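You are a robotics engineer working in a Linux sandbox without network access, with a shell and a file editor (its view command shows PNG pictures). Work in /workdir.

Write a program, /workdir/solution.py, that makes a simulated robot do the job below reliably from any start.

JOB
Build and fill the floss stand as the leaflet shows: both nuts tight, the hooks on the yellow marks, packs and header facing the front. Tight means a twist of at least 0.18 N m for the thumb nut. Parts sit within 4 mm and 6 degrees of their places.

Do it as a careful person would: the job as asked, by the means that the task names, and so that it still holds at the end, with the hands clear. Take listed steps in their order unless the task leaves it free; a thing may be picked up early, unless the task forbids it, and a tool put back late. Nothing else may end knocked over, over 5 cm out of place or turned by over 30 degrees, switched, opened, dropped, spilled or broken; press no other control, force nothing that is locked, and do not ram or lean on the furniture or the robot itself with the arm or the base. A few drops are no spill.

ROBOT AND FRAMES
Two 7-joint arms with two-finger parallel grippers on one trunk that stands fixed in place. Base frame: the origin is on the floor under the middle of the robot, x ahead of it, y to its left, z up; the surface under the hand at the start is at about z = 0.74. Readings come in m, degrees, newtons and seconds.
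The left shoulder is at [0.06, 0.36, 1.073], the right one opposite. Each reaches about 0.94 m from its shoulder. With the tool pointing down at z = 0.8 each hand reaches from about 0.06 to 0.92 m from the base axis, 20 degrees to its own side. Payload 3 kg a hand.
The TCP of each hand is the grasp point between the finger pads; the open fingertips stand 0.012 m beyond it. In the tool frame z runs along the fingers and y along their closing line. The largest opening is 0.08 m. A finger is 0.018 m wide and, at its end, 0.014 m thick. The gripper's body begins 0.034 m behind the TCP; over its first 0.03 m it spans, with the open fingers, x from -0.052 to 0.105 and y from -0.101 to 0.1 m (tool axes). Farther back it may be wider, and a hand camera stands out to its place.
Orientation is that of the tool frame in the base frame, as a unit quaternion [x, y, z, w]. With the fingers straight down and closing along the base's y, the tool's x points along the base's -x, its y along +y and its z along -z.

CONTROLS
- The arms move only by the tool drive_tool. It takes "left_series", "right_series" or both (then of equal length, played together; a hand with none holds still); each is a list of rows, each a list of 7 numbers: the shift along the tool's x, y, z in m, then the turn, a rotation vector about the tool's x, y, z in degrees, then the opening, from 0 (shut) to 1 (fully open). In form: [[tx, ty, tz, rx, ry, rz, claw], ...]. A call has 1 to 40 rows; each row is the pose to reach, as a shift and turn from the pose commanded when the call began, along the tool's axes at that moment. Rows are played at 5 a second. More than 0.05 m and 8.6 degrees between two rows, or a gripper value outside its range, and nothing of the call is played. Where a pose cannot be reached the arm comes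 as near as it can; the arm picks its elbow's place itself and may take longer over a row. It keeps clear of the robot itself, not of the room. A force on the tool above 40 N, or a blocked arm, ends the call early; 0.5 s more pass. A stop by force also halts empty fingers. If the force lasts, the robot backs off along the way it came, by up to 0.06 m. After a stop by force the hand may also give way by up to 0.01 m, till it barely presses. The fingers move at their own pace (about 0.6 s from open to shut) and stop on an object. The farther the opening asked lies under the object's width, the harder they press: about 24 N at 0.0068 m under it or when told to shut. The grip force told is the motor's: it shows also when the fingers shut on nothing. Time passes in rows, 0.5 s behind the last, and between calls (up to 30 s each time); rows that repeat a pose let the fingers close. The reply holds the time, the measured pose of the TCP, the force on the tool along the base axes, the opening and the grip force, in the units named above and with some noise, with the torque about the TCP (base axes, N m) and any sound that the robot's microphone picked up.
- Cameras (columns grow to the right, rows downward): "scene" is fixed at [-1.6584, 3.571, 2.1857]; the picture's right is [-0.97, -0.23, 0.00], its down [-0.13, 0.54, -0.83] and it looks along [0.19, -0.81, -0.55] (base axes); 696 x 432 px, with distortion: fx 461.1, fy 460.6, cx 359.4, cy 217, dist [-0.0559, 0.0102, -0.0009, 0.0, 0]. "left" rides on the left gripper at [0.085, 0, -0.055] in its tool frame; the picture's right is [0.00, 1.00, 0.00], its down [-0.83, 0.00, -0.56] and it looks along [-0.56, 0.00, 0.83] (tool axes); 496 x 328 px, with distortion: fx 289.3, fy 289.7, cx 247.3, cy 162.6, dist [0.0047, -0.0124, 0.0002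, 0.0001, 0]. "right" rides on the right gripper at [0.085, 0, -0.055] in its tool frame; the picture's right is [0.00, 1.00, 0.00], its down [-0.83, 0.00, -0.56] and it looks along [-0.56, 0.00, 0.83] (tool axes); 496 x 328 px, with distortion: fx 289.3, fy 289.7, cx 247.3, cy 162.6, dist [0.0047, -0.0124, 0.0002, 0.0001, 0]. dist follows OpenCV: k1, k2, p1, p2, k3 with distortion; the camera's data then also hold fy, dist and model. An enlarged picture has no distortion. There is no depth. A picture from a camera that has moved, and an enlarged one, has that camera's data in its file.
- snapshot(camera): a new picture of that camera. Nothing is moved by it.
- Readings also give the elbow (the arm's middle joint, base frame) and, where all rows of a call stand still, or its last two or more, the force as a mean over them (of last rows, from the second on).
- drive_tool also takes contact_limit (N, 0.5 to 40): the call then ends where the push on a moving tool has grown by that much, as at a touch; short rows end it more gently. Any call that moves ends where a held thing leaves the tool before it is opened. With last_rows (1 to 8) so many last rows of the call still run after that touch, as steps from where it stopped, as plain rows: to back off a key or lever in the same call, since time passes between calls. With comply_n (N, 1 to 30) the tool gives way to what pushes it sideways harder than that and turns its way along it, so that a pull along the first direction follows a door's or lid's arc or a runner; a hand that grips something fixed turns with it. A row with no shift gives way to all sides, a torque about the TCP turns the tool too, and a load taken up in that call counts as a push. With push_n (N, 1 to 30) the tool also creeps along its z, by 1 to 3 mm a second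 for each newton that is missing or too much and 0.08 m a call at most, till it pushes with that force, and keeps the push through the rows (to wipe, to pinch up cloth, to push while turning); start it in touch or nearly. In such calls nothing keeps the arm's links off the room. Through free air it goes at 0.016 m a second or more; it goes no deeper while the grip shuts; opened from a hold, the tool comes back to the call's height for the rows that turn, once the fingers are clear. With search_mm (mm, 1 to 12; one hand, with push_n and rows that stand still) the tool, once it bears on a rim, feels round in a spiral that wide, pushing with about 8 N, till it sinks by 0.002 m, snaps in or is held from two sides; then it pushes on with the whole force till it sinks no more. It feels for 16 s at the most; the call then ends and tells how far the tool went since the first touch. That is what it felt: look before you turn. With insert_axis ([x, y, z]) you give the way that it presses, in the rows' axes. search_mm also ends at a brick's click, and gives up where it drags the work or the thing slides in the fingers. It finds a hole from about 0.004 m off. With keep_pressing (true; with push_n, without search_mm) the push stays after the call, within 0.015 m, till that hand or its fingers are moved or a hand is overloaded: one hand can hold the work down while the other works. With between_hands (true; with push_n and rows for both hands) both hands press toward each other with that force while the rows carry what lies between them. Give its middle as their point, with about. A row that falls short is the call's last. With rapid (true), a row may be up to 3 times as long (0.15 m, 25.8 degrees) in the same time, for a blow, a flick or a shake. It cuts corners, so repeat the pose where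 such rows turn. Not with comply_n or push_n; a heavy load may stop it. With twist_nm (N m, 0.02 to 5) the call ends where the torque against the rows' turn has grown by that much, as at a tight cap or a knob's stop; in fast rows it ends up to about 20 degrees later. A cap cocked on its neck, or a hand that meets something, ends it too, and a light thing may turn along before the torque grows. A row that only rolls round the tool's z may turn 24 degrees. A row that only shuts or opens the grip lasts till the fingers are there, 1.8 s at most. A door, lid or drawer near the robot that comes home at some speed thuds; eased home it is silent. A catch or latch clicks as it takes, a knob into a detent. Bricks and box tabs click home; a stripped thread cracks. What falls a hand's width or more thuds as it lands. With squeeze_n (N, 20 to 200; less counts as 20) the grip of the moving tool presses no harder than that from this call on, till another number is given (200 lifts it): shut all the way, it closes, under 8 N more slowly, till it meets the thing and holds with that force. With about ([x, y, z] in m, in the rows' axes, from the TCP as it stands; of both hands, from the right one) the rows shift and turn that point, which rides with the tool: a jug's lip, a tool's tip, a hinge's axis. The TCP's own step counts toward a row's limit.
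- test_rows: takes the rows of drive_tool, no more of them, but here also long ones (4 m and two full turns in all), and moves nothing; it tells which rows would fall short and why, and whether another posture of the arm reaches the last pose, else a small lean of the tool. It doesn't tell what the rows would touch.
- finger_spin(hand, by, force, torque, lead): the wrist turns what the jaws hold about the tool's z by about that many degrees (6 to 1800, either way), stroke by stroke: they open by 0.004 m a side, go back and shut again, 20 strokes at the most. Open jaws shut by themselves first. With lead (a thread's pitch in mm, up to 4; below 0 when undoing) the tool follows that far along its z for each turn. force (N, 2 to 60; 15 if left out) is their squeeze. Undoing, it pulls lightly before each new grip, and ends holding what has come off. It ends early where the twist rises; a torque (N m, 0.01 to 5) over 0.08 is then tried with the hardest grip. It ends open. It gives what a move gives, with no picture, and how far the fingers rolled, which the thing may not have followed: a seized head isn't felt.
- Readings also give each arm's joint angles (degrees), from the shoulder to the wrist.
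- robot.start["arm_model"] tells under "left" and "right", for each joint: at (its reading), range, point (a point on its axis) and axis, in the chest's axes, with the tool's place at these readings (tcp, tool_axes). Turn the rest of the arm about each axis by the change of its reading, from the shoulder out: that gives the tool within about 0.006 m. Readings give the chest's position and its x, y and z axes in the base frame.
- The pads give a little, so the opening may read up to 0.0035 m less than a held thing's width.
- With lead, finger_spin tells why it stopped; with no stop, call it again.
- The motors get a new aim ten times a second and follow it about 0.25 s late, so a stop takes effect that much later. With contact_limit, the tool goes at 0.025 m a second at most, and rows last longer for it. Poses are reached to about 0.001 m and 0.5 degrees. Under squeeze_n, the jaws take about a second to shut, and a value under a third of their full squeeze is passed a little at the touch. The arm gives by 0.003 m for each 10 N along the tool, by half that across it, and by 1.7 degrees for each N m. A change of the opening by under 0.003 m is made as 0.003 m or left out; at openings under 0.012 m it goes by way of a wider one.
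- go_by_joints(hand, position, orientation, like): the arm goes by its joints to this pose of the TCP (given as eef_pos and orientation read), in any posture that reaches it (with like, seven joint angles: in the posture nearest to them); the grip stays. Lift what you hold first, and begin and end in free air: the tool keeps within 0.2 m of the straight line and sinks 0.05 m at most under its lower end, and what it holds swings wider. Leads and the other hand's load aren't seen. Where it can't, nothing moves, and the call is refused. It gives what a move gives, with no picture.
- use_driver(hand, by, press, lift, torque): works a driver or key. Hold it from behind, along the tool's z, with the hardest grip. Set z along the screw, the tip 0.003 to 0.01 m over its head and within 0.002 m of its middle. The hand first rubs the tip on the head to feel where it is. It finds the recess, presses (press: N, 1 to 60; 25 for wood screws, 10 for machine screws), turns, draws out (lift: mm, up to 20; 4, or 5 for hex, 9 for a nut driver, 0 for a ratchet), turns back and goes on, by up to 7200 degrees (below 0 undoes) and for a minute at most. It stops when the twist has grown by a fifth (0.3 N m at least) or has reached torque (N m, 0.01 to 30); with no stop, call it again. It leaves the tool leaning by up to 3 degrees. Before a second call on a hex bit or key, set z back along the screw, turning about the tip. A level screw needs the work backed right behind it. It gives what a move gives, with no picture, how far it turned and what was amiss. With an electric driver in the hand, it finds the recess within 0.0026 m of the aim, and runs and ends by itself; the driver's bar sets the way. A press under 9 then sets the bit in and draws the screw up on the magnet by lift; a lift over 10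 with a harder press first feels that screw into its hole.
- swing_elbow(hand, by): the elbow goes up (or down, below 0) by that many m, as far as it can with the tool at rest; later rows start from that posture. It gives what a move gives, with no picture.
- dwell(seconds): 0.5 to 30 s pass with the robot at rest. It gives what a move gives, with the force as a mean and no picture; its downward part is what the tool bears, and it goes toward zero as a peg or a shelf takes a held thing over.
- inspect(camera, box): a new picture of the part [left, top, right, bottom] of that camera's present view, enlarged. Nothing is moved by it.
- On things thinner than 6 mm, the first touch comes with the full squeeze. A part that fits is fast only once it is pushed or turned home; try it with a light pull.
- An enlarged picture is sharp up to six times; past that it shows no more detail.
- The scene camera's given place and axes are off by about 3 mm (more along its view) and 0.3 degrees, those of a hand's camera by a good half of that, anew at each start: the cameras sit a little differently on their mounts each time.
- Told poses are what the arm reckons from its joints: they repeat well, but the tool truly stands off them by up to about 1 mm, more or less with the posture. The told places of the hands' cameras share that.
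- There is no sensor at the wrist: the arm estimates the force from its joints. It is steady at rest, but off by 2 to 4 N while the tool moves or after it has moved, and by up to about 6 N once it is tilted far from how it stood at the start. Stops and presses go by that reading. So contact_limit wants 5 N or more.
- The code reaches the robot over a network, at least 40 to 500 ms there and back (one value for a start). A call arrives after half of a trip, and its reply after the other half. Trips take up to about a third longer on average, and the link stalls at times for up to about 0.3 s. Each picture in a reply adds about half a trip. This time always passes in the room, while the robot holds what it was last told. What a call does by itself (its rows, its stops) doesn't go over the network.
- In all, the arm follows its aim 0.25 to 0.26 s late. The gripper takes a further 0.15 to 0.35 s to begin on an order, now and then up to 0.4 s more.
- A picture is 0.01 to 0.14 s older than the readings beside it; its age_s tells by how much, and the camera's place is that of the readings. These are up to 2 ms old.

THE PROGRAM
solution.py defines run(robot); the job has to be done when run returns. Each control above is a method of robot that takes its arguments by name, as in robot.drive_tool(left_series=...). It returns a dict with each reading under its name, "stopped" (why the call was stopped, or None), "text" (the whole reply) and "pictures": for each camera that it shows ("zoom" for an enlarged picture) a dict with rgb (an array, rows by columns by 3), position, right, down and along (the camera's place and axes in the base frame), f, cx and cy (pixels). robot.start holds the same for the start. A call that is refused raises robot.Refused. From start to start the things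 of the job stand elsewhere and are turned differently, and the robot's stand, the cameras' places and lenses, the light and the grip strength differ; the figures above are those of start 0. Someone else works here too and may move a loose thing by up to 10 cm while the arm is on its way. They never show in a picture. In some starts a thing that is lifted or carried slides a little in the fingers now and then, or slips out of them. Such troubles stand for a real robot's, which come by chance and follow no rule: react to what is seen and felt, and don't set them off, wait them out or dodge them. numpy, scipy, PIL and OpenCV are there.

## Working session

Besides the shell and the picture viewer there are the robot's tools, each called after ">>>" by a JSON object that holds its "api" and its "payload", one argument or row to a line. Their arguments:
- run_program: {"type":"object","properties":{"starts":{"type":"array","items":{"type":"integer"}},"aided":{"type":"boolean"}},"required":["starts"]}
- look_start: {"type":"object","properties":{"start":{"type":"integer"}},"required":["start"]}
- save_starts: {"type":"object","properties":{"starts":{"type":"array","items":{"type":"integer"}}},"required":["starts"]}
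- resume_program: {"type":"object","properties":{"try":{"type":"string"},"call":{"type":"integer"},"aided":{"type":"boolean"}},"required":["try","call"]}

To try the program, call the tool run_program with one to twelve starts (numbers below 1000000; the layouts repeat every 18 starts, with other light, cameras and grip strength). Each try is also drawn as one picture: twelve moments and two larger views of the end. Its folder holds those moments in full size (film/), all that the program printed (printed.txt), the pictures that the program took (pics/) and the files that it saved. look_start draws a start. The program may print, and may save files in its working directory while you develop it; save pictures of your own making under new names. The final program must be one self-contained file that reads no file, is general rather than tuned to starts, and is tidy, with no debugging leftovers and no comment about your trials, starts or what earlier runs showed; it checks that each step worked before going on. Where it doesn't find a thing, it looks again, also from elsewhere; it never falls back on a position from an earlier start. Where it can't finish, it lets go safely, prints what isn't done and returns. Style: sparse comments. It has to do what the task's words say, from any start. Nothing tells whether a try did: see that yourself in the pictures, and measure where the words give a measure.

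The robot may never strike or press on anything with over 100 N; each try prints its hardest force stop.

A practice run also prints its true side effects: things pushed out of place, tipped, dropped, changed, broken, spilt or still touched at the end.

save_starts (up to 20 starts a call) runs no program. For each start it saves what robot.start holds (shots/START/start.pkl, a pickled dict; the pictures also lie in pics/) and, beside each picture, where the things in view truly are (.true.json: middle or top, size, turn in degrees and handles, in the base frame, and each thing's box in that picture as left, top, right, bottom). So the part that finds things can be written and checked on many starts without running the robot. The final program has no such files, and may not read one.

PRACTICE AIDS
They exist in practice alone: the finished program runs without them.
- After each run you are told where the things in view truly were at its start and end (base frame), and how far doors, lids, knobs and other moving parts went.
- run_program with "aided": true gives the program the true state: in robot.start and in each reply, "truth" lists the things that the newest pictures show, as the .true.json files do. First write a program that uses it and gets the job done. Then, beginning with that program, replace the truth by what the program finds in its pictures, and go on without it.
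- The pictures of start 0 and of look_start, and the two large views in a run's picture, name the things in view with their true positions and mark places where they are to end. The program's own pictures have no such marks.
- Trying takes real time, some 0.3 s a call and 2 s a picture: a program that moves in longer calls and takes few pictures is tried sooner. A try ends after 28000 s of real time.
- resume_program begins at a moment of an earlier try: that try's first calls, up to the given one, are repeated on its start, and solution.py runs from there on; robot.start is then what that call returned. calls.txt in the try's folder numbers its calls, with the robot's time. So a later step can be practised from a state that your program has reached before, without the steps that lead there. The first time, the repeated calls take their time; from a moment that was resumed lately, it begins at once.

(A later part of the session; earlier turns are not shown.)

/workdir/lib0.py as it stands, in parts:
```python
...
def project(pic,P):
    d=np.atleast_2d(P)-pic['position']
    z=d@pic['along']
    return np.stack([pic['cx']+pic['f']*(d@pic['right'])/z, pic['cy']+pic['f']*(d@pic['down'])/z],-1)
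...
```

>>> {"api": "run_program", "payload": {
  "starts": [1],
  "aided": true
}}

```text
start 1: the program ran to its end; ended at 69 s after 76 calls; force stops 0; side effects: none; picture: runs/006_start1/film.png
truly, at the start (base frame, m): stand post middle [0.833, 0.29, 0.831], turned -78.0 degrees; stand post middle [0.847, 0.225, 0.831], turned -78.0 degrees; cross bar middle [0.582, -0.051, 0.759], turned -88.0 degrees; display hook middle [0.648, 0.394, 0.78], turned -88.0 degrees; display hook middle [0.65, 0.332, 0.78], turned -88.0 degrees; display hook middle [0.653, 0.27, 0.78], turned -88.0 degrees; mint floss pack middle [0.724, -0.321, 0.8], turned -87.0 degrees; waxed floss pack middle [0.729, -0.401, 0.8], turned -87.0 degrees; berry floss pack middle [0.72, -0.241, 0.8], turned -87.0 degrees; header card middle [0.867, -0.192, 0.784], turned -83.0 degrees; thumb nut middle [0.938, 0.316, 0.748], turned -64.0 degrees; thumb nut middle [0.823, 0.41, 0.748], turned -91.0 degrees; hook holder middle [0.677, 0.333, 0.76], turned -88.0 degrees; pack holder middle [0.732, -0.321, 0.75], turned -87.0 degrees; post block middle [0.84, 0.257, 0.758], turned -78.0 degrees; stand base middle [0.725, 0.0, 0.764], turned -90.0 degrees
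truly, at the end (base frame, m): stand post middle [0.833, 0.29, 0.831], turned -78.0 degrees; stand post middle [0.847, 0.225, 0.831], turned -78.0 degrees; cross bar middle [0.582, -0.051, 0.759], turned -88.0 degrees; display hook middle [0.647, 0.394, 0.779], turned -88.0 degrees; display hook middle [0.65, 0.332, 0.779], turned -88.0 degrees; display hook middle [0.653, 0.265, 0.779], turned -88.0 degrees; mint floss pack middle [0.724, -0.321, 0.8], turned -87.0 degrees; waxed floss pack middle [0.729, -0.401, 0.8], turned -87.0 degrees; berry floss pack middle [0.72, -0.241, 0.8], turned -87.0 degrees; header card middle [0.867, -0.192, 0.784], turned -83.0 degrees; thumb nut middle [0.938, 0.316, 0.748], turned -64.0 degrees; thumb nut middle [0.823, 0.41, 0.748], turned -91.0 degrees; hook holder middle [0.677, 0.333, 0.76], turned -88.0 degrees; post block middle [0.84, 0.257, 0.758], turned -78.0 degrees; stand base middle [0.725, 0.0, 0.764], turned -90.0 degrees; pack holder middle [0.732, -0.321, 0.75], turned -87.0 degrees
 17.9, 103.0, -5.9, 62.2, 39.1]
right move [ 0.6731 -0.1427  1.0419] err [0.1 0.4 0.4] F [-1.3, -0.2, 0.5] w 0.08 j [2.1, 20.2, 20.0, 96.9, -7.3, 64.2, -46.1]
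right move [ 0.4694 -0.051   0.888 ] err [ 0.4  0.6 -0.3] F [0.2, -1.5, -0.3] w 0.08 j [27.2, 9.4, 7.8, 141.5, -46.6, 17.7, 78.0]
right move [ 0.5798 -0.1126  0.9188] err [-0.   0.5  0.1] F [-1.4, -1.2, 0.5] w 0.08 j [-5.4, 19.1, 31.7, 120.8, -14.5, 43.9, -52.8]
right move [ 0.5096 -0.1372  0.888 ] err [ 0.6 -0.2  0.5] F [0.2, -0.8, 0.6] w 0.08 j [-14.3, 9.8, 40.8, 148.1, 16.9, 6.4, -41.1]
right move [ 0.5794 -0.241   0.9289] err [ 0.2 -0.3  0.5] F [-1.5, 0.3, -1.2] w 0.08 j [18.8, 5.6, -9.4, 144.4, -31.2, 6.3, 40.1]
right move [ 0.6998 -0.3553  0.9514] err [ 0.1 -0.1  0.4] F [-1.1, -0.3, 0.5] w 0.08 j [-21.3, 23.9, 20.3, 107.1, 9.2, 49.2, -88.9]
right move [ 0.6379 -0.1589  0.9514] err [-0.  -0.4  0.3] F [-0.3, -1.0, -0.4] w 0.08 j [26.8, 16.6, -5.3, 117.0, -18.7, 41.8, 80.5]
right move [ 0.779  -0.192   0.9533] err [0.1 0.6 0.8] F [-1.0, -0.5, 0.1] w 0.08 j [8.9, 38.0, 5.9, 81.9, -6.0, 55.4, 16.5]
right move [ 0.8369 -0.2747  0.9533] err [-0.2 -0.9 -0.1] F [0.1, 0.8, 0.4] w 0.08 j [-5.3, 51.8, 18.2, 59.5, -10.4, 68.2, -60.4]
right move [ 0.5  -0.4   1.05] err [-0.6  0.2  0.1] F [0.7, -0.1, 0.6] w 0.08 j [-15.8, -17.3, 10.2, 140.5, 3.7, 56.4, -7.7]
left move [0.5354 0.394  0.909 ] err [-0.1  0.5  0.4] F [0.2, 0.0, 0.0] w 0.08 j [0.5, 0.9, -3.2, 154.2, 9.7, 4.8, -12.3]
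left move [0.643  0.536  0.8755] err [-0.5  0.7 -0.5] F [1.7, -0.8, 1.2] w 0.08 j [-29.4, 33.2, 4.9, 102.0, 32.5, 64.3, -132.5]
left move [0.7049 0.4618 0.9266] err [ 0.2  1.  -0. ] F [1.0, 0.0, 0.6] w 0.08 j [-15.3, 31.3, 5.5, 94.7, 4.1, 62.0, -142.6]
left move [0.5911 0.3262 0.9266] err [35.  41.9  0.3] F [0.5, 0.5, 1.9] w 0.08 j [-68.1, 83.5, 95.6, 114.5, -86.6, 101.1, -208.7]
left move [0.6  0.4  1.05] err [  25.9  -32.  -123.4] F [0.4, 0.5, 2.1] w 0.08 j [-68.0, 83.5, 95.5, 114.5, -86.6, 101.1, -208.7]
left move [0.7018 0.29   0.9954] err [-74.6  80.2 -69.9] F [1.2, 0.1, 2.2] w 0.08 j [-67.7, 87.5, 97.4, 114.3, -89.5, 104.5, -208.8]
left move [0.7881 0.4133 0.9954] err [-161.1  -43.1  -69.8] F [1.6, 0.0, 1.8] w 0.08 j [-67.7, 87.5, 97.3, 114.2, -89.5, 104.5, -208.8]
left move [0.7206 0.41   0.9089] err [-24.3 -50.2 -67.8] F [-0.2, -1.0, 1.2] w 0.08 j [-57.1, 81.9, 81.1, 94.1, -74.3, 85.6, -150.5]
left move [0.7713 0.5522 0.8642] err [-137.4 -332.   -58.1] F [0.8, 0.7, -0.3] w 0.08 j [-36.7, 76.1, 74.6, 100.0, -85.0, 97.4, -194.6]
```

```bash
cd /workdir
cat > vis.py <<'EOF'
import cv2
import numpy as np
from scipy.spatial.transform import Rotation

MM = 0.001
BINS = 12


def unit(v):
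    v = np.asarray(v, float)
    return v / np.maximum(np.linalg.norm(v, axis=-1, keepdims=True), 1e-12)


def pose(p=(0, 0, 0), R=None):
    T = np.eye(4)
    T[:3, 3] = p
    if R is not None:
        T[:3, :3] = R
    return T


def turn(axis, degrees):
    return pose(R=Rotation.from_euler(axis, degrees, degrees=True).as_matrix())


def shift(x=0.0, y=0.0, z=0.0):
    return pose(np.array([x, y, z]) * MM)


def twist(d):
    return pose(d[:3], Rotation.from_rotvec(d[3:]).as_matrix())


def untwist(T):
    return np.r_[T[:3, 3], Rotation.from_matrix(T[:3, :3]).as_rotvec()]


def apply(T, P):
    return np.asarray(P) @ T[:3, :3].T + T[:3, 3]


inv = np.linalg.inv


class Shape:
    """Edges, solids and coloured spots of a rigid part, given in mm."""

    def __init__(self):
        self.edges, self.solids, self.spots = [], [], []

    def line(self, a, b, radius=0.0):
        self.edges.append(np.r_[a, b, radius] * MM)
        return self

    def loop(self, points):
        for a, b in zip(points, np.roll(points, 1, axis=0)):
            self.line(a, b)
        return self

    def rect(self, x, y, z):
        spans = [np.broadcast_to(s, 2) for s in (x, y, z)]
        first = next(i for i in range(3) if spans[i][0] != spans[i][1])
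        return self.loop([[spans[i][a if i == first else b] for i in range(3)]
                          for a, b in ((0, 0), (1, 0), (1, 1), (0, 1))])

    def rod(self, a, b, radius):
        return self.line(a, b, radius).line(a, b, -radius)

    def solid(self, x, y, z):
        limits = np.r_[x[1], y[1], z[1], -x[0], -y[0], -z[0]] * MM
        self.solids.append(np.c_[np.vstack([np.eye(3), -np.eye(3)]), limits])
        return self

    def box(self, x, y, z, foot=True):
        self.solid(x, y, z).rect(x, y, z[1])
        if foot:
            self.rect(x, y, z[0])
        for a in x:
            for b in y:
                self.line((a, b, z[0]), (a, b, z[1]))
        return self

    def drum(self, radius, z, sides=24):
        ring = np.array([[np.cos(a), np.sin(a), 0] for a in np.arange(sides) * 2 * np.pi / sides])
        walls = np.c_[unit(ring + np.roll(ring, 1, axis=0)), np.full(sides, radius * np.cos(np.pi / sides) * MM)]
        self.solids.append(np.vstack([walls, [0, 0, 1, z[1] * MM], [0, 0, -1, -z[0] * MM]]))
        for height in z:
            self.loop(ring * radius + [0, 0, height])
        return self.rod((0, 0, z[0]), (0, 0, z[1]), radius)

    def paint(self, colour, xs, ys, zs):
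        self.spots += [(colour, np.array([x, y, z]) * MM)
                       for x in np.ravel(xs) for y in np.ravel(ys) for z in np.ravel(zs)]
        return self

    def add(self, other, T):
        self.edges += [np.r_[apply(T, e[:3]), apply(T, e[3:6]), e[6]] for e in other.edges]
        for s in other.solids:
            normals = s[:, :3] @ T[:3, :3].T
            self.solids.append(np.c_[normals, s[:, 3] + normals @ T[:3, 3]])
        self.spots += [(colour, apply(T, p)) for colour, p in other.spots]
        return self

    def hides(self, T, P, eye):
        P, eye = apply(inv(T), P), apply(inv(T), eye)
        hidden = np.zeros(len(P), bool)
        for s in self.solids:
            room = s[:, 3] - 0.12 * MM - P @ s[:, :3].T
            rate = (eye - P) @ s[:, :3].T
            t = room / np.where(np.abs(rate) < 1e-12, 1e-12, rate)
            enter = np.where(rate < -1e-12, t, 0).max(1).clip(0)
            hidden |= enter < np.where(rate >= -1e-12, t, 1).min(1).clip(None, 1)
        return hidden


class View:
    """A picture with its camera's pose (axes: right, down, along)."""

    def __init__(self, picture, mount=np.eye(4), blockers=()):
        axes = np.array([picture[k] for k in ("right", "down", "along")], float).T
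        self.told = pose(picture["position"], Rotation.from_matrix(axes).as_matrix())
        self.T = self.told @ mount
        self.f, self.centre = picture["f"], np.array([picture["cx"], picture["cy"]])
        self.rgb = picture["rgb"]
        self.size = np.array(self.rgb.shape[1::-1])
        self.image = cv2.GaussianBlur(self.rgb.astype(np.float32), (0, 0), 0.8)
        self.blockers = list(blockers)
        self.maps = {}

    def project(self, P):
        q = (P - self.T[:3, 3]) @ self.T[:3, :3]
        return q[..., :2] / np.maximum(q[..., 2:], 1e-3) * self.f + self.centre

    def sees(self, P, things, margin=3):
        uv = self.project(P)
        seen = ((uv > margin) & (uv < self.size - 1 - margin)).all(-1)
        for shape, T in [*things, *self.blockers]:
            seen[seen] = ~shape.hides(T, P[seen], self.T[:3, 3])
        return seen

    def outline(self, shape, T, others=(), gap=5.0, margin=3):
        """Visible points on the edges, their normals in the picture and their edges' numbers."""
        E = np.array(shape.edges)
        A, B = apply(T, E[:, :3]), apply(T, E[:, 3:6])
        length = np.linalg.norm(self.project(A) - self.project(B), axis=1)
        counts = np.clip(np.round(length / gap), length > 1.5, 150).astype(int)
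        edge = np.repeat(np.arange(len(E)), counts)
        t = (np.arange(len(edge)) - np.repeat(np.cumsum(counts) - counts, counts) + 0.5) / counts[edge]
        along = unit(B - A)[edge]
        P = A[edge] + t[:, None] * (B - A)[edge]
        P += E[edge, 6:] * unit(np.cross(along, P - self.T[:3, 3]))
        seen = self.sees(P, [(shape, T), *others], margin)
        P, along, edge = P[seen], along[seen], edge[seen]
        d = unit(self.project(P + along * 1e-4) - self.project(P))
        return P, np.c_[-d[:, 1], d[:, 0]], edge

    def edge_maps(self, slack):
        """For each direction, how surely an edge lies within slack pixels."""
        if 0 not in self.maps:
            image = cv2.GaussianBlur(self.image, (0, 0), 0.8)
            level = image.mean(2, keepdims=True) + 40
            gx, gy = (cv2.Sobel(image, cv2.CV_32F, *d) / 8 / level for d in ((1, 0), (0, 1)))
            xx, xy, yy = (cv2.GaussianBlur(m.mean(2), (0, 0), 0.7) for m in (gx * gx, gx * gy, gy * gy))
            strength = np.sqrt(np.hypot(xx - yy, 2 * xy))
            floor = 3 * np.median(strength) + 0.003
            angle = 0.5 * np.arctan2(2 * xy, xx - yy)
            sure = strength ** 2 / (strength ** 2 + floor ** 2) * (0.6 + 0.4 * strength / (strength + 4 * floor))
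            self.maps[0] = np.array([sure * np.cos(angle - k * np.pi / BINS) ** 12 for k in range(BINS)], np.float32)
        slack = int(round(slack))
        if slack not in self.maps:
            disc = cv2.getStructuringElement(cv2.MORPH_ELLIPSE, (2 * slack + 1,) * 2)
            self.maps[slack] = np.array([cv2.GaussianBlur(cv2.dilate(cv2.blur(m, (3, 3)), disc), (0, 0), 0.5 * slack)
                                         for m in self.maps[0]])
        return self.maps[slack]

    def lookup(self, maps, layers, P):
        uv = np.rint(self.project(P)).astype(int)
        inside = ((uv >= 0) & (uv < self.size)).all(-1)
        uv[~inside] = 0
        return maps[layers, uv[..., 1], uv[..., 0]] * inside

    def match(self, P, normal, edge, reach):
        """Offsets (pixels) from the points to the picture's edges along their normals, and their weights."""
        steps = np.arange(-reach - 2, reach + 2.01, 0.5)
        line = self.project(P)[:, None] + steps[:, None] * normal[:, None]
        side = np.c_[normal[:, 1], -normal[:, 0]][:, None]
        profile = sum(cv2.remap(self.image, (line + k * side).astype(np.float32), None, cv2.INTER_LINEAR,
                                borderMode=cv2.BORDER_REPLICATE) for k in (-1.5, 0, 1.5)) / 3
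        slope = profile[:, 2:] - profile[:, :-2]
        index = np.arange(len(P))
        near = [np.clip(index + k, 0, len(P) - 1) for k in (-1, 1)]
        slope = (slope + sum(slope[np.where(edge[n] == edge, n, index)] for n in near)) / 3
        g = np.sqrt((slope ** 2).mean(2))
        steps = steps[2:-2]
        left, mid, right = g[:, :-2], g[:, 1:-1], g[:, 2:]
        floor = 0.008 * (profile.mean((1, 2))[:, None] + 40)
        merit = (mid >= left) * (mid > right) * np.sqrt(np.maximum(mid / floor - 0.5, 0)) * np.exp(-(steps / reach) ** 2)
        k = merit.argmax(1)
        a, b, c = left[index, k], mid[index, k], right[index, k]
        offset = steps[k] + 0.25 * (a - c) / np.minimum(a - 2 * b + c, -1e-6)
        weight = (merit[index, k] > 0) * b ** 2 / (b ** 2 + (1.5 * floor[:, 0]) ** 2)
        return np.clip(offset, -reach - 2, reach + 2), weight
EOF
cat > dims.py <<'EOF'
import pickle,sys,json,os
from vis import *
from scipy.optimize import least_squares
D='runs/006_start1/'
pm=lambda a:(-a,a)
def base(p):
    s=Shape().box((p['x0'],p['x1']),pm(p['y']),(0,p['t'])).rect((p['lx0'],p['lx1']),pm(p['ly']),p['t'])
    for y in pm(p['sy']):
        s.box(pm(p['o']),(y-p['o'],y+p['o']),(p['t'],p['h'])).rect(pm(p['i']),(y-p['i'],y+p['i']),p['h'])
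    return s
def bar(p):
    s=Shape().box(pm(p['w']),pm(p['l']),(0,p['h']))
    for y in pm(p['hy']): s.rect(pm(p['hw']),(y-p['hw'],y+p['hw']),p['h'])
    for y in (-p['my'],0,p['my']):
        for e in pm(p['mw']): s.rect(pm(p['w']),y+e,(0,p['h']))
    for y in pm(p['cy']):
        for x in ((-p['co'],-p['ci']),(p['ci'],p['co'])): s.box(x,(y-p['cw'],y+p['cw']),(p['h'],p['ch']),False)
        s.box(pm(p['co']),(y-p['cw'],y+p['cw']),(p['h'],p['cf']))
    return s
def posts(p):
    s=Shape().box(pm(p['bx']),pm(p['by']),(0,p['bh']))
    for y in pm(p['py']):
        s.box(pm(p['w']),(y-p['w'],y+p['w']),(p['bh'],p['sh'])).rod((0,y,p['sh']),(0,y,p['top']-1),p['r']).line((0,y-2,p['top']),(0,y+2,p['top']))
    return s
def nut(p):
    s=Shape().drum(p['r'],(p['b'],p['h']),12); s.edges=s.edges[:-2]
    s.loop([[p['i']*np.cos(a),p['i']*np.sin(a),p['h']] for a in np.arange(12)*np.pi/6]); return s
def hook(p):
    s=Shape().box((-p['f'],-p['f']+p['ft']),pm(p['w']),(p['fb'],p['th'])).box((-p['f']+p['ft'],p['b']),pm(p['w']),(0,p['t'])).box((p['b']-p['bt'],p['b']),pm(p['w']),(p['bb'],0))
    s.rod((-p['f']-3,0,p['wz']),(p['kx'],0,p['kz']),p['r']).rod((p['kx'],0,p['kz']),(p['tx'],0,p['tz']),p['r']).line((p['tx'],-2,p['tz']),(p['tx'],2,p['tz']))
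    s.rect(-p['f'],pm(p['lw']),(p['l0'],p['l1']))
    return s
def hhold(p):
    return Shape().box((p['x0'],p['x1']),pm(p['y']),(0,p['t'])).box(pm(p['w']),pm(p['ry']),(p['t'],p['h']))
def slab(p): return Shape().box(pm(p['x']),pm(p['y']),(0,p['h']))
def pack(p):
    s=Shape().solid(pm(0.5),pm(p['w']),(0,p['h'])).rect(0,pm(p['w']),(0,p['h'])).rect(-0.5,pm(p['hw']),(p['h0'],p['h1']))
    s.box((p['bx'],-0.5),pm(p['bw']),(p['b0'],p['b1'])); return s
def head(p): return Shape().box(pm(p['t']),pm(p['w']),(0,p['h']))
def at(x,y,z,yaw): return pose((x,y,z))@turn('z',yaw+90)
O={
'base':(base,dict(x0=-110,x1=20,y=150,t=8,lx0=-102,lx1=-78,ly=100,sy=125,o=13,i=8.2,h=48),at(.77,0,.74,-90),'sock0 sock1 sock2 sock3 base0 base1',[1,1,.3,0,0,.3]),
'bar':(bar,dict(w=8,l=140,h=18,hy=125,hw=3.5,my=66,mw=12,cy=33,cw=6,co=4.5,ci=2,ch=38,cf=21),at(.582,-.051,.74,-88),'clip0 clip1 clip2 barend0 barend1 barend2 bar0 bar1 bar2',[1,1,.3,0,0,.5]),
'posts':(posts,dict(bx=30,by=60,bh=36,py=33,w=7.5,sh=146,top=177,r=3),at(.84,.257,.74,-78),'stud0 stud1 post0 post1',[1,1,.3,0,0,.5]),
'nut':(nut,dict(r=14,b=4,h=16,i=3.3),at(.823,.41,.74,-91),'nut0 nut1',[1,1,.3,0,0,20]),
'hhold':(hhold,dict(x0=-45,x1=15,y=95,t=10,w=8,ry=90,h=40),at(.692,.3335,.74,-88),'hhold0 hhold1 hhold2 hhold3 saddle0 saddle1 saddle2 saddle3',[1,1,.3,0,0,.5]),
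'hook':(hook,dict(f=11,ft=3,w=12,fb=-20,th=24,b=10.5,t=2,bt=2,bb=-14,wz=-7,kx=-75,kz=-7,tx=-86,tz=-3,r=2,lw=10.5,l0=5,l1=22),at(.69,.3955,.78,-88)@turn('y',-4),'hook0 hook1 hook2 hook3 saddle0 saddle1 saddle2 saddle3',[1,1,.5,0,2,.5]),
'phold':(slab,dict(x=30,y=117.5,h=20),at(.732,-.321,.74,-87),'phold0 phold1 phold2',[1,1,.3,0,0,.5]),
'pack':(pack,dict(w=28,h=112,hw=8,h0=97,h1=105,bx=-14,bw=20,b0=22,b1=68),at(.728,-.2405,.744,-87)@turn('y',-1),'ptop0 ptop1 ptop2 pack0 pack1 pack2',[1,1,.3,0,1,.5]),
'dhold':(slab,dict(x=25,y=102.5,h=20),at(.867,-.192,.74,-83),'head0 head1 headend0 headend1',[1,1,.3,0,0,.5]),
'head':(head,dict(t=1.5,w=90,h=80),at(.867,-.192,.744,-83),'head0 head1 headend0 headend1',[1,1,.3,0,1,.5]),
}
def draw(v,things,others=(),scale=1):
    im=cv2.resize(v.rgb[:,:,::-1],None,fx=scale,fy=scale,interpolation=cv2.INTER_CUBIC)
    im=(255*(im/255.)**0.7).astype(np.uint8)
    for s,T in things:
        P,n,e=v.outline(s,T,[*things,*others],gap=5/scale)
        for u in (v.project(P)+.5)*scale-.5:
            u=np.rint(u).astype(int); im[u[1],u[0]]=(0,0,255);im[min(u[1]+1,len(im)-1),u[0]]=(0,0,255);im[u[1],min(u[0]+1,im.shape[1]-1)]=(0,0,255)
    return im[::-1,::-1].copy()
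def mont(ims,n,out):
    ims=list(ims)
    while len(ims)%n: ims.append(ims[0]*0)
    cv2.imwrite(out,np.vstack([np.hstack(ims[i:i+n]) for i in range(0,len(ims),n)]))
if __name__=='__main__':
    ims=[]
    for k in sys.argv[1:]:
        k,n=k.split(':')
        f,p,T,vs,_=O[k]
        ims.append(draw(View(pickle.load(open(D+n+'.pkl','rb'))),[(f(p),T)]))
    mont(ims,4,'v/a.png')
EOF
python dims.py base:sock0 base:sock1 base:base0 bar:clip0 bar:clip1 bar:barend0 posts:stud0 posts:post0 nut:nut1 hook:hook1 hook:saddle1 hook:saddle2 hhold:hhold1 pack:pack0 pack:pack1 head:headend1
```

```text
(no output)
```

View /workdir/v/a.png

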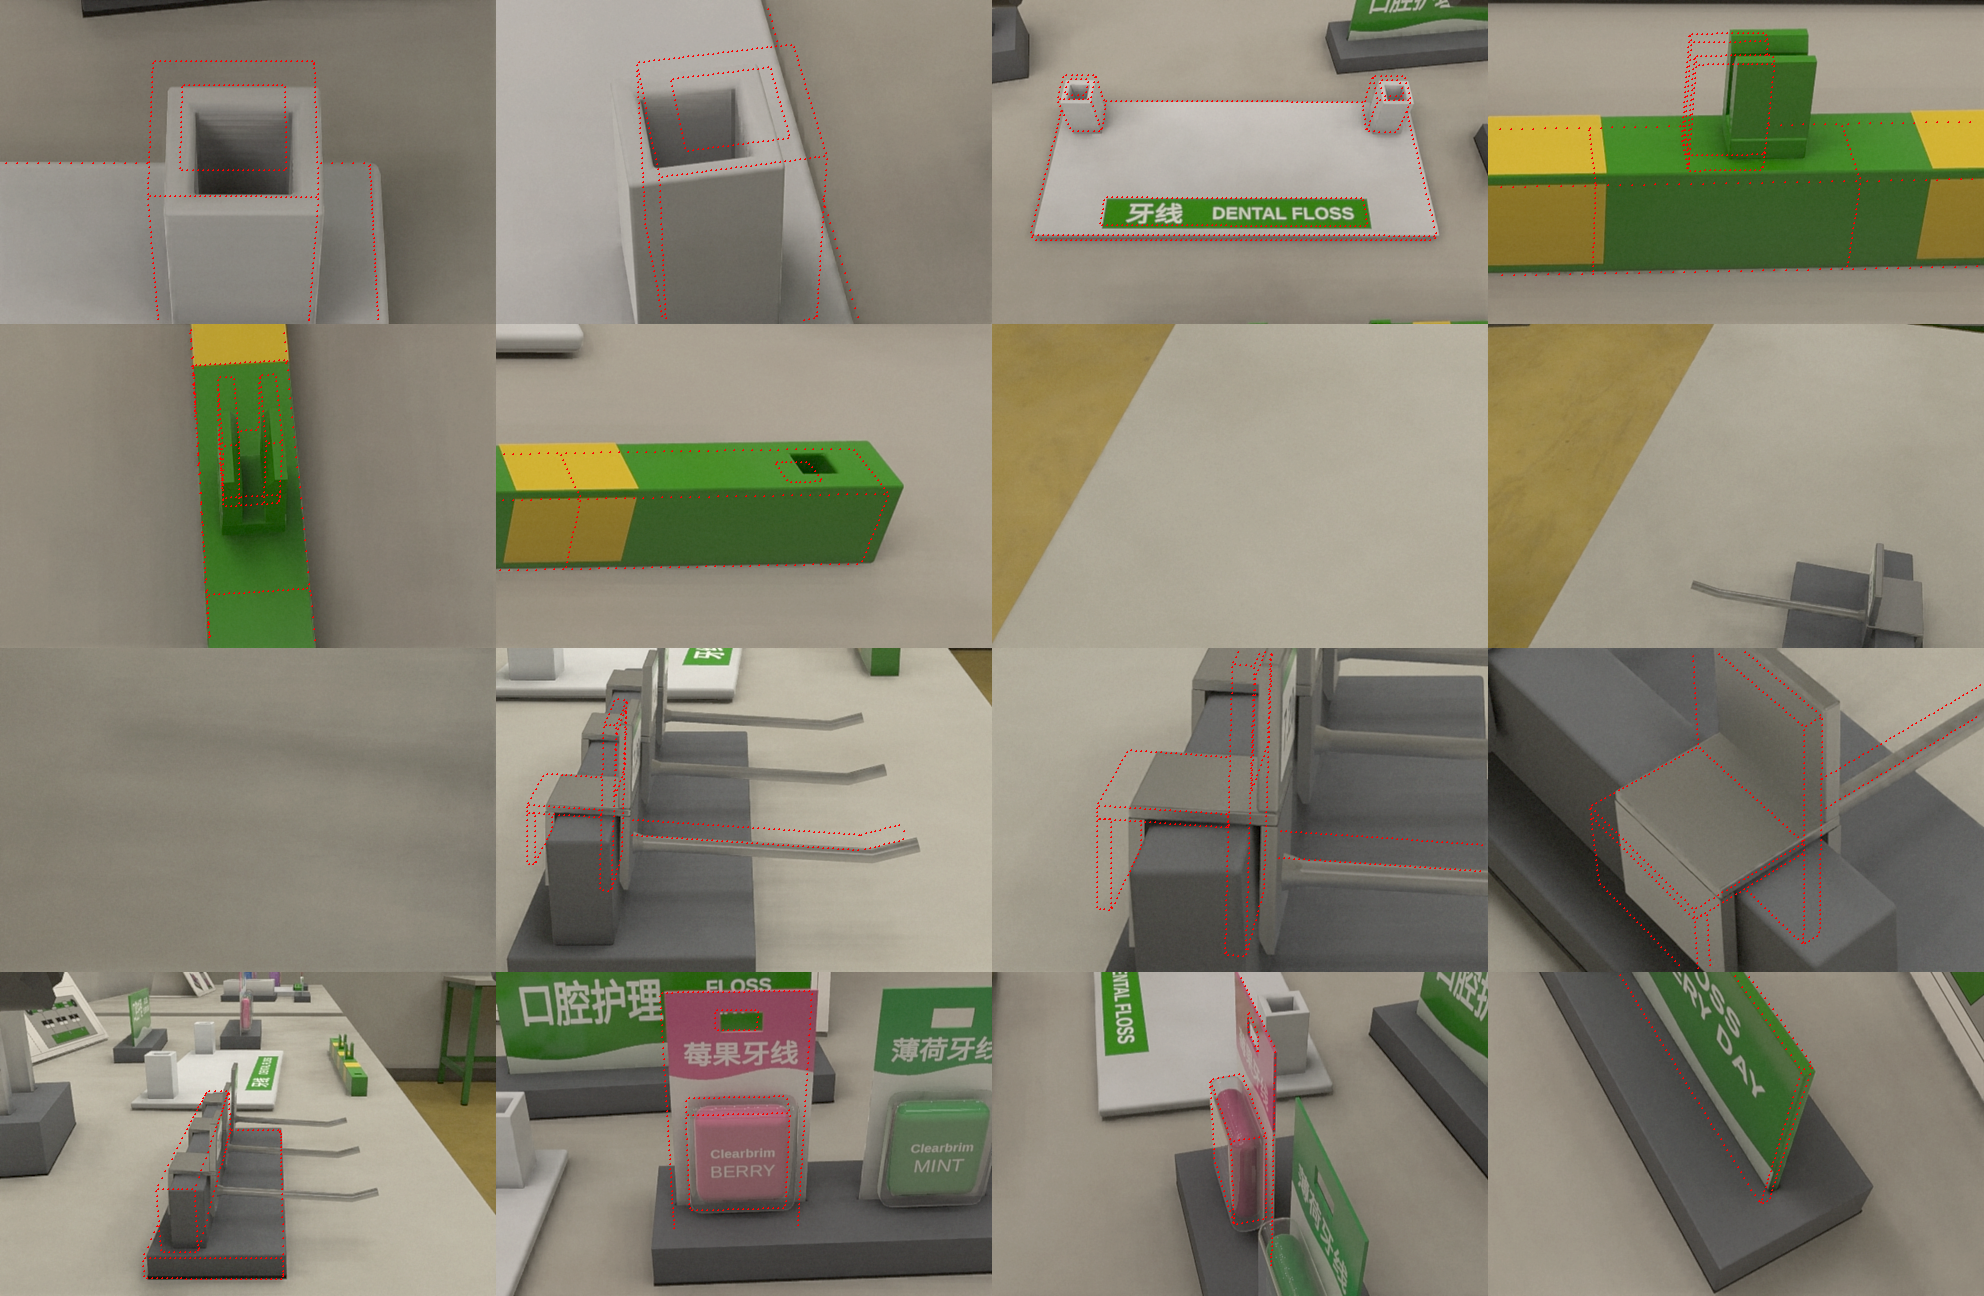

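```bash
cd /workdir; python - <<'EOF'
import re
s=open('dims.py').read()
s=s.replace("dict(x0=-110,x1=20,y=150,t=8,lx0=-102,lx1=-78,ly=100,sy=125,o=13,i=8.2,h=48),at(.77,0,.74,-90)","dict(x0=-105,x1=25,y=150,t=8,lx0=-97,lx1=-73,ly=100,sy=127,o=12,i=7.8,h=48),at(.765,0,.74,-90)")
s=s.replace("hy=125,hw=3.5,my=66,mw=12,cy=33,cw=6,co=4.5,ci=2,ch=38,cf=21),at(.582,-.051","hy=127,hw=3.5,my=72,mw=12,cy=36,cw=6,co=4.5,ci=2,ch=38,cf=21),at(.583,-.054")
s=s.replace("at(.692,.3335,.74,-88)","at(.687,.3335,.74,-88)").replace("x0=-45,x1=15,y=95","x0=-40,x1=20,y=95").replace("at(.69,.3955,.78,-88)","at(.685,.3955,.78,-88)").replace("wz=-7,kx=-75,kz=-7,tx=-86,tz=-3","wz=-10,kx=-75,kz=-10,tx=-86,tz=-6")
s=s.replace("at(.728,-.2405,.744,-87)","at(.728,-.2425,.744,-87)").replace("at(.867,-.192,.744,-83)","at(.867,-.194,.744,-83)")
s=s.replace("'hhold0 hhold1 hhold2 hhold3 saddle0 saddle1 saddle2 saddle3'","'hhold0 hhold1 hhold2 saddle0 saddle1 saddle2'").replace("'hook0 hook1 hook2 hook3 saddle0 saddle1 saddle2 saddle3'","'hook0 hook1 hook2 saddle0 saddle1 saddle2'")
s=s.replace("'stud0 stud1 post0 post1'","'../004_start1/post ../004_start1/post_z ../004_start1/post_z2 ../004_start1/nut'").replace("'nut0 nut1'","'../004_start1/nut_z ../004_start1/nut ../004_start1/post'")
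open('dims.py','w').write(s)
EOF
cat > bundle.py <<'EOF'
from dims import *
np.set_printoptions(precision=2,suppress=True,linewidth=200)
S6=np.r_[[MM]*3,[np.pi/180]*3]
def bundle(keys,O,occ={},mount0=np.zeros(6),sm=(1.5,1.5,1.5,.17,.17,.17),sp=2.0,reaches=(20,14,10,7,5,3,2,2),fixed={}):
    names=sorted({n for k in keys for n in O[k][3].split()})
    V={n:View(pickle.load(open((D+n if not n.startswith('runs') else n)+'.pkl','rb'))) for n in names}
    grp={};poses=[]
    for n in names:
        for i,p in enumerate(poses):
            if np.abs(p-V[n].told).max()<0.002: grp[n]=i;break
        else: grp[n]=len(poses);poses.append(V[n].told)
    sig=[*sm]+[.4,.4,.4,.05,.05,.05]*len(poses); off={}
    for k in keys:
        off[k]=len(sig); sig+=[max(a*2,1e-4) for a in O[k][4]]+[sp if n not in fixed.get(k,'').split() else 1e-4 for n in O[k][1]]
    sig=np.array(sig);x=np.zeros(len(sig));x[:6]=mount0;x0=x.copy()
    def state(x):
        for n in names: V[n].T=V[n].told@twist(x[:6]*S6)@twist(x[6+6*grp[n]:12+6*grp[n]]*S6)
        out={}
        for k in keys:
            o=off[k];p={n:v+x[o+6+i] for i,(n,v) in enumerate(O[k][1].items())}
            out[k]=(O[k][0](p),O[k][2]@twist(x[o:o+6]*S6),p)
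        return out
    for reach in reaches:
        st=state(x);obs=[]
        for k in keys:
            s,T,_=st[k];E=np.array(s.edges)
            for n in O[k][3].split():
                v=V[n];P,nr,e=v.outline(s,T,[st[j][:2] for j in occ.get(k,[])])
                if len(P)<3: continue
                d,w=v.match(P,nr,e,max(2,reach*v.f/1700))
                A,B=apply(T,E[e,:3]),apply(T,E[e,3:6]);t=((P-A)*(B-A)).sum(1)/((B-A)**2).sum(1)
                obs.append((k,n,e,t,nr,(v.project(P)*nr).sum(1)+d,w))
        def res(x):
            st=state(x);r=[]
            for k,n,e,t,nr,tg,w in obs:
                s,T,_=st[k];E=np.array(s.edges);A,B=apply(T,E[e,:3]),apply(T,E[e,3:6]);P=A+t[:,None]*(B-A)
                P=P+E[e,6:]*unit(np.cross(unit(B-A),P-V[n].T[:3,3]))
                r.append((V[n].project(P)*nr).sum(1)-tg)
            return np.concatenate(r)
        r=res(x);J=np.array([(res(x+np.eye(len(x))[i]*.01)-r)/.01 for i in range(len(x))]).T;w0=np.concatenate([o[-1] for o in obs])
        dx=np.zeros(len(x));c=max(.7,reach/4)
        for it in range(8):
            w=w0/(1+((r+J@dx)/c)**2)/(c*3)**2
            dx=-np.linalg.solve(J.T@(J*w[:,None])+np.diag(1/sig**2),J.T@(w*r)+(x-x0)/sig**2)
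        x=x+dx
    st=state(x);print('mount',x[:6],'res',np.median(np.abs(res(x))));print(x[6:6+6*len(poses)].reshape(-1,6).std(0))
    for k in keys:
        T=st[k][1];print(k,T[:3,3]*1000,Rotation.from_matrix(T[:3,:3]).as_euler('ZYX',degrees=True),{a:round(float(b),2) for a,b in st[k][2].items()})
    return V,st
if __name__=='__main__':
    V,st=bundle(['base','bar','phold','pack','dhold','head'],O,{'pack':['phold'],'head':['dhold'],'dhold':['head']},fixed={'base':'x0 y h','bar':'l ch','pack':'h w','head':'w h','phold':'h x y','dhold':'x y h'})
    ims=[draw(V[n],[st[k][:2]]) for k,n in [a.split(':') for a in 'base:sock0 base:sock1 bar:clip0 bar:clip1 bar:clip2 bar:barend0 pack:ptop0 pack:pack1'.split()]]
    V,st=bundle(['hook','hhold','posts','nut'],O,{'hook':['hhold'],'hhold':['hook']},fixed={'hhold':'h y','posts':'top bx by','nut':'h','hook':'w'})
    ims+=[draw(V[n],[st[k][:2]]) for k,n in [a.split(':') for a in 'hook:hook1 hook:saddle0 hook:saddle1 hook:saddle2 hhold:saddle1 hhold:hhold0 posts:../004_start1/post_z nut:../004_start1/nut_z'.split()]]
    mont(ims,4,'v/a.png')
EOF
time python bundle.py
```

```text
mount [-0.67  0.13  2.08  0.12  0.03  0.06] res 0.3494986882129325
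[0.18 0.21 0.26 0.02 0.01 0.03]
base [765.34  -2.39 739.38] [-0.09 -0.   -0.  ] {'x0': -105.0, 'x1': 24.7, 'y': 150.0, 't': 7.33, 'lx0': -99.42, 'lx1': -73.78, 'ly': 100.19, 'sy': 125.0, 'o': 11.94, 'i': 7.49, 'h': 48.0}
bar [582.53 -52.92 739.94] [ 1.55  0.   -0.  ] {'w': 7.94, 'l': 140.0, 'h': 19.77, 'hy': 125.01, 'hw': 3.57, 'my': 75.01, 'mw': 12.06, 'cy': 37.63, 'cw': 6.01, 'co': 4.8, 'ci': 2.95, 'ch': 38.0, 'cf': 23.43}
phold [ 731.83 -323.09  739.75] [3.15 0.   0.  ] {'x': 30.0, 'y': 117.5, 'h': 20.0}
pack [ 727.54 -242.69  744.2 ] [ 2.5  -1.04  0.01] {'w': 28.0, 'h': 112.0, 'hw': 7.85, 'h0': 96.29, 'h1': 103.38, 'bx': -14.54, 'bw': 18.71, 'b0': 21.2, 'b1': 68.4}
dhold [ 866.87 -193.85  739.77] [ 7.19  0.   -0.  ] {'x': 25.0, 'y': 102.5, 'h': 20.0}
head [ 866.75 -194.62  744.76] [7.31 0.55 0.  ] {'t': 0.0, 'w': 90.0, 'h': 80.0}
mount [-0.7   0.4  -0.72  0.05  0.24  0.23] res 0.3906301275031012
[0.13 0.14 0.23 0.02 0.02 0.02]
hook [685.75 394.83 780.74] [ 2.45 -4.08 -0.03] {'f': 10.33, 'ft': 0.01, 'w': 12.0, 'fb': -20.55, 'th': 25.3, 'b': 10.57, 't': 1.56, 'bt': 2.29, 'bb': -20.28, 'wz': -12.23, 'kx': -74.24, 'kz': -11.74, 'tx': -86.74, 'tz': -7.34, 'r': 1.99, 'lw': 11.95, 'l0': 5.48, 'l1': 18.88}
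hhold [688.7  332.74 739.55] [ 2.32 -0.   -0.  ] {'x0': -41.79, 'x1': 18.07, 'y': 95.0, 't': 12.4, 'w': 7.35, 'ry': 90.02, 'h': 40.0}
posts [840.26 256.44 739.66] [12.52  0.   -0.  ] {'bx': 30.0, 'by': 60.0, 'bh': 36.46, 'py': 33.09, 'w': 7.52, 'sh': 146.73, 'top': 177.0, 'r': 2.93}
nut [824.36 408.44 740.07] [-0.6 -0.  -0. ] {'r': 14.05, 'b': 4.97, 'h': 16.0, 'i': 3.39}
real	0m16.554s
user	0m18.336s
sys	0m0.199s
```

View /workdir/v/a.png

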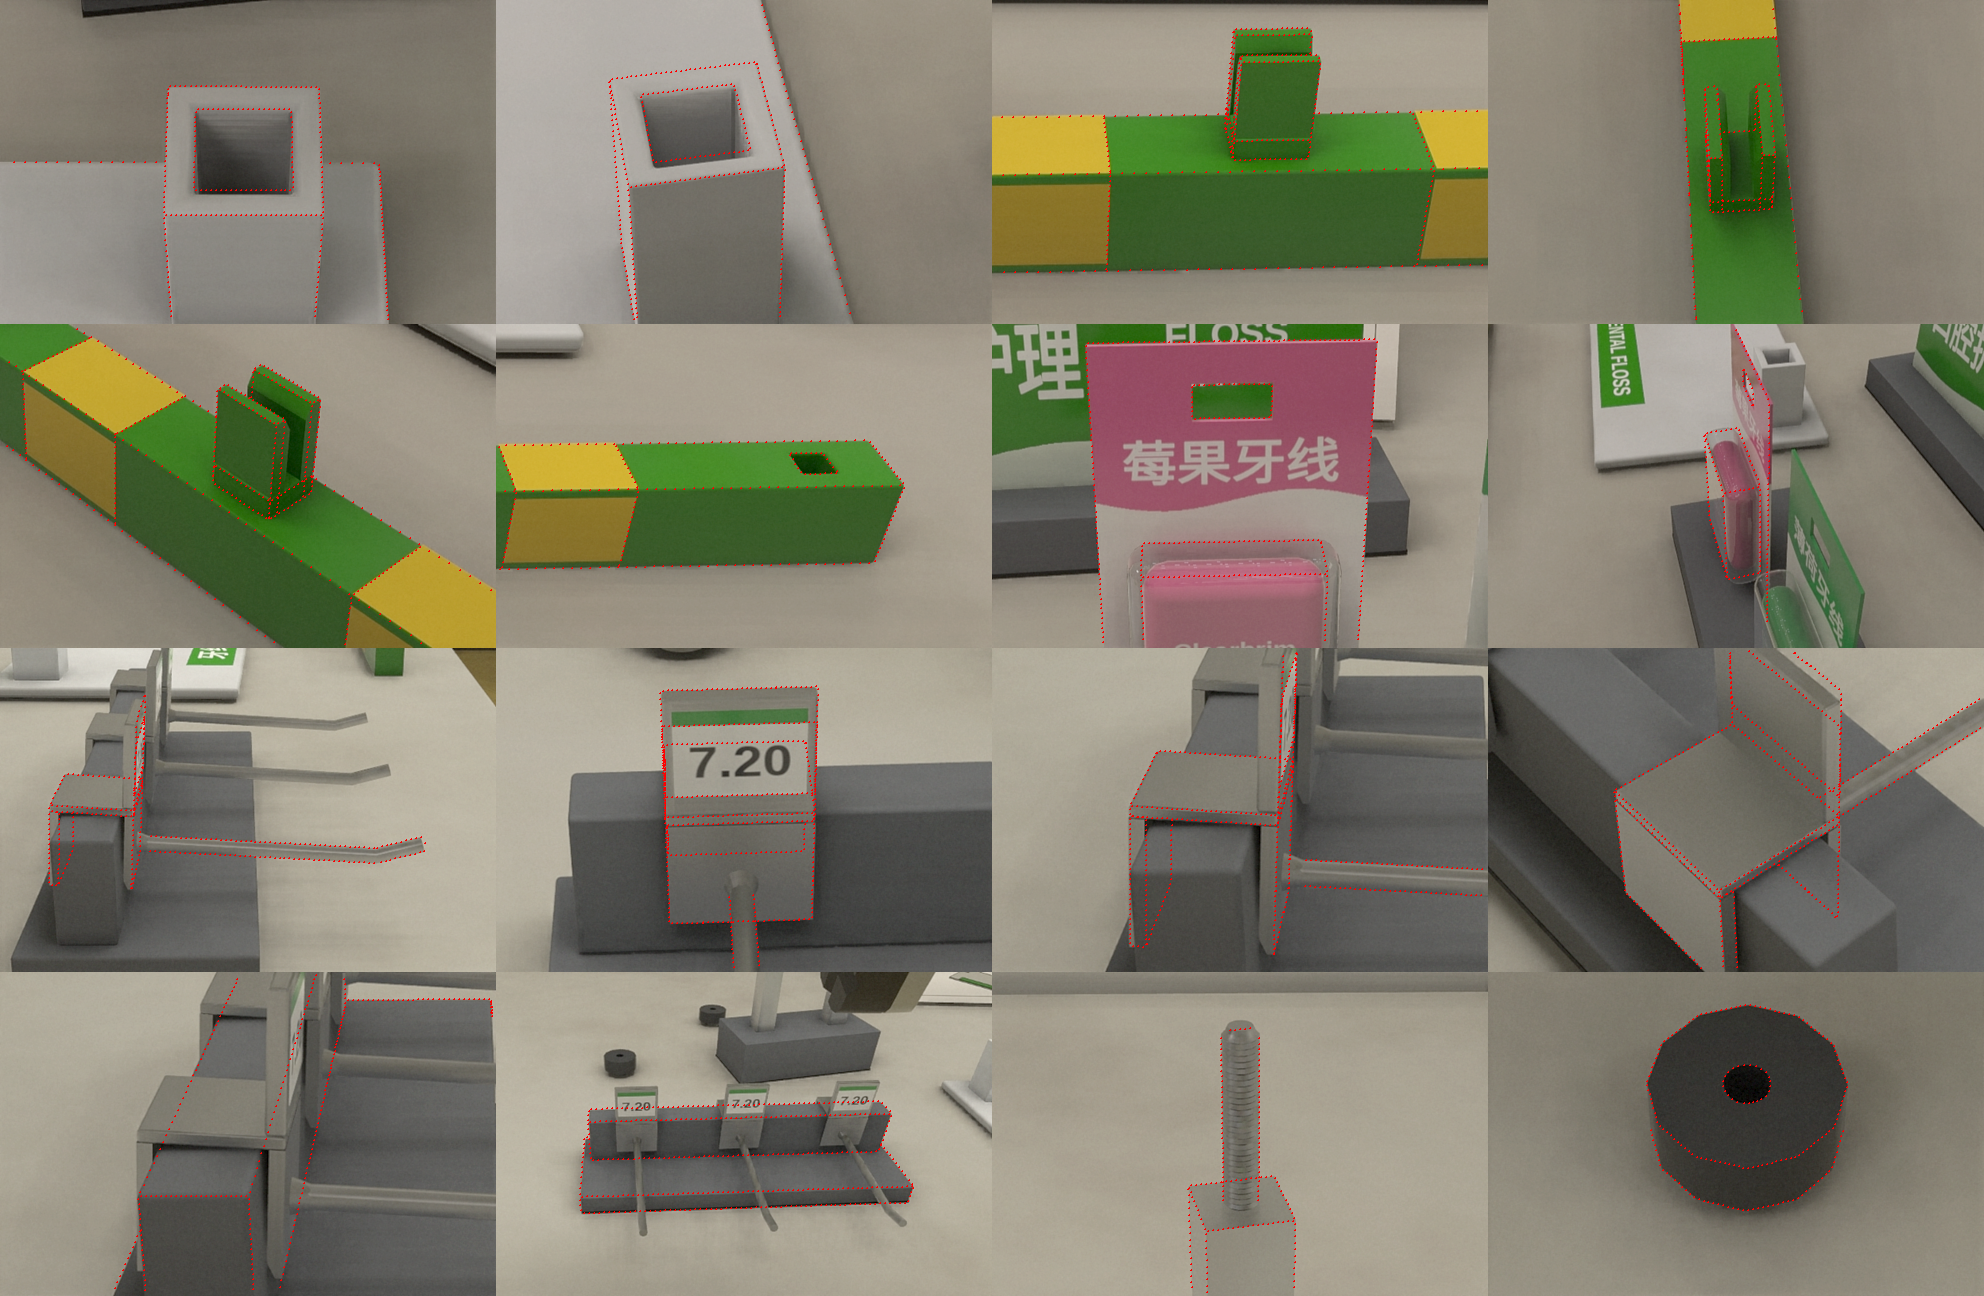

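```bash
cd /workdir
d=runs/006_start1; python - <<'EOF'
import cv2,numpy as np
ims=[(255*(cv2.imread(f'runs/006_start1/fing_{n}.png')/255.)**0.55).astype(np.uint8) for n in ('r1','r0','l1','l0')]
cv2.imwrite('v/a.png',cv2.resize(np.vstack([np.hstack(ims[:2]),np.hstack(ims[2:])]),None,fx=1.5,fy=1.5))
import pickle
for n in ('r1','r0'):
    p=pickle.load(open(f'runs/006_start1/fing_{n}.pkl','rb'));print(p['f'],p['cx'],p['cy'])
EOF
```

```text
907.8 -137.8 -195.5
907.8 616.7 -195.5
```

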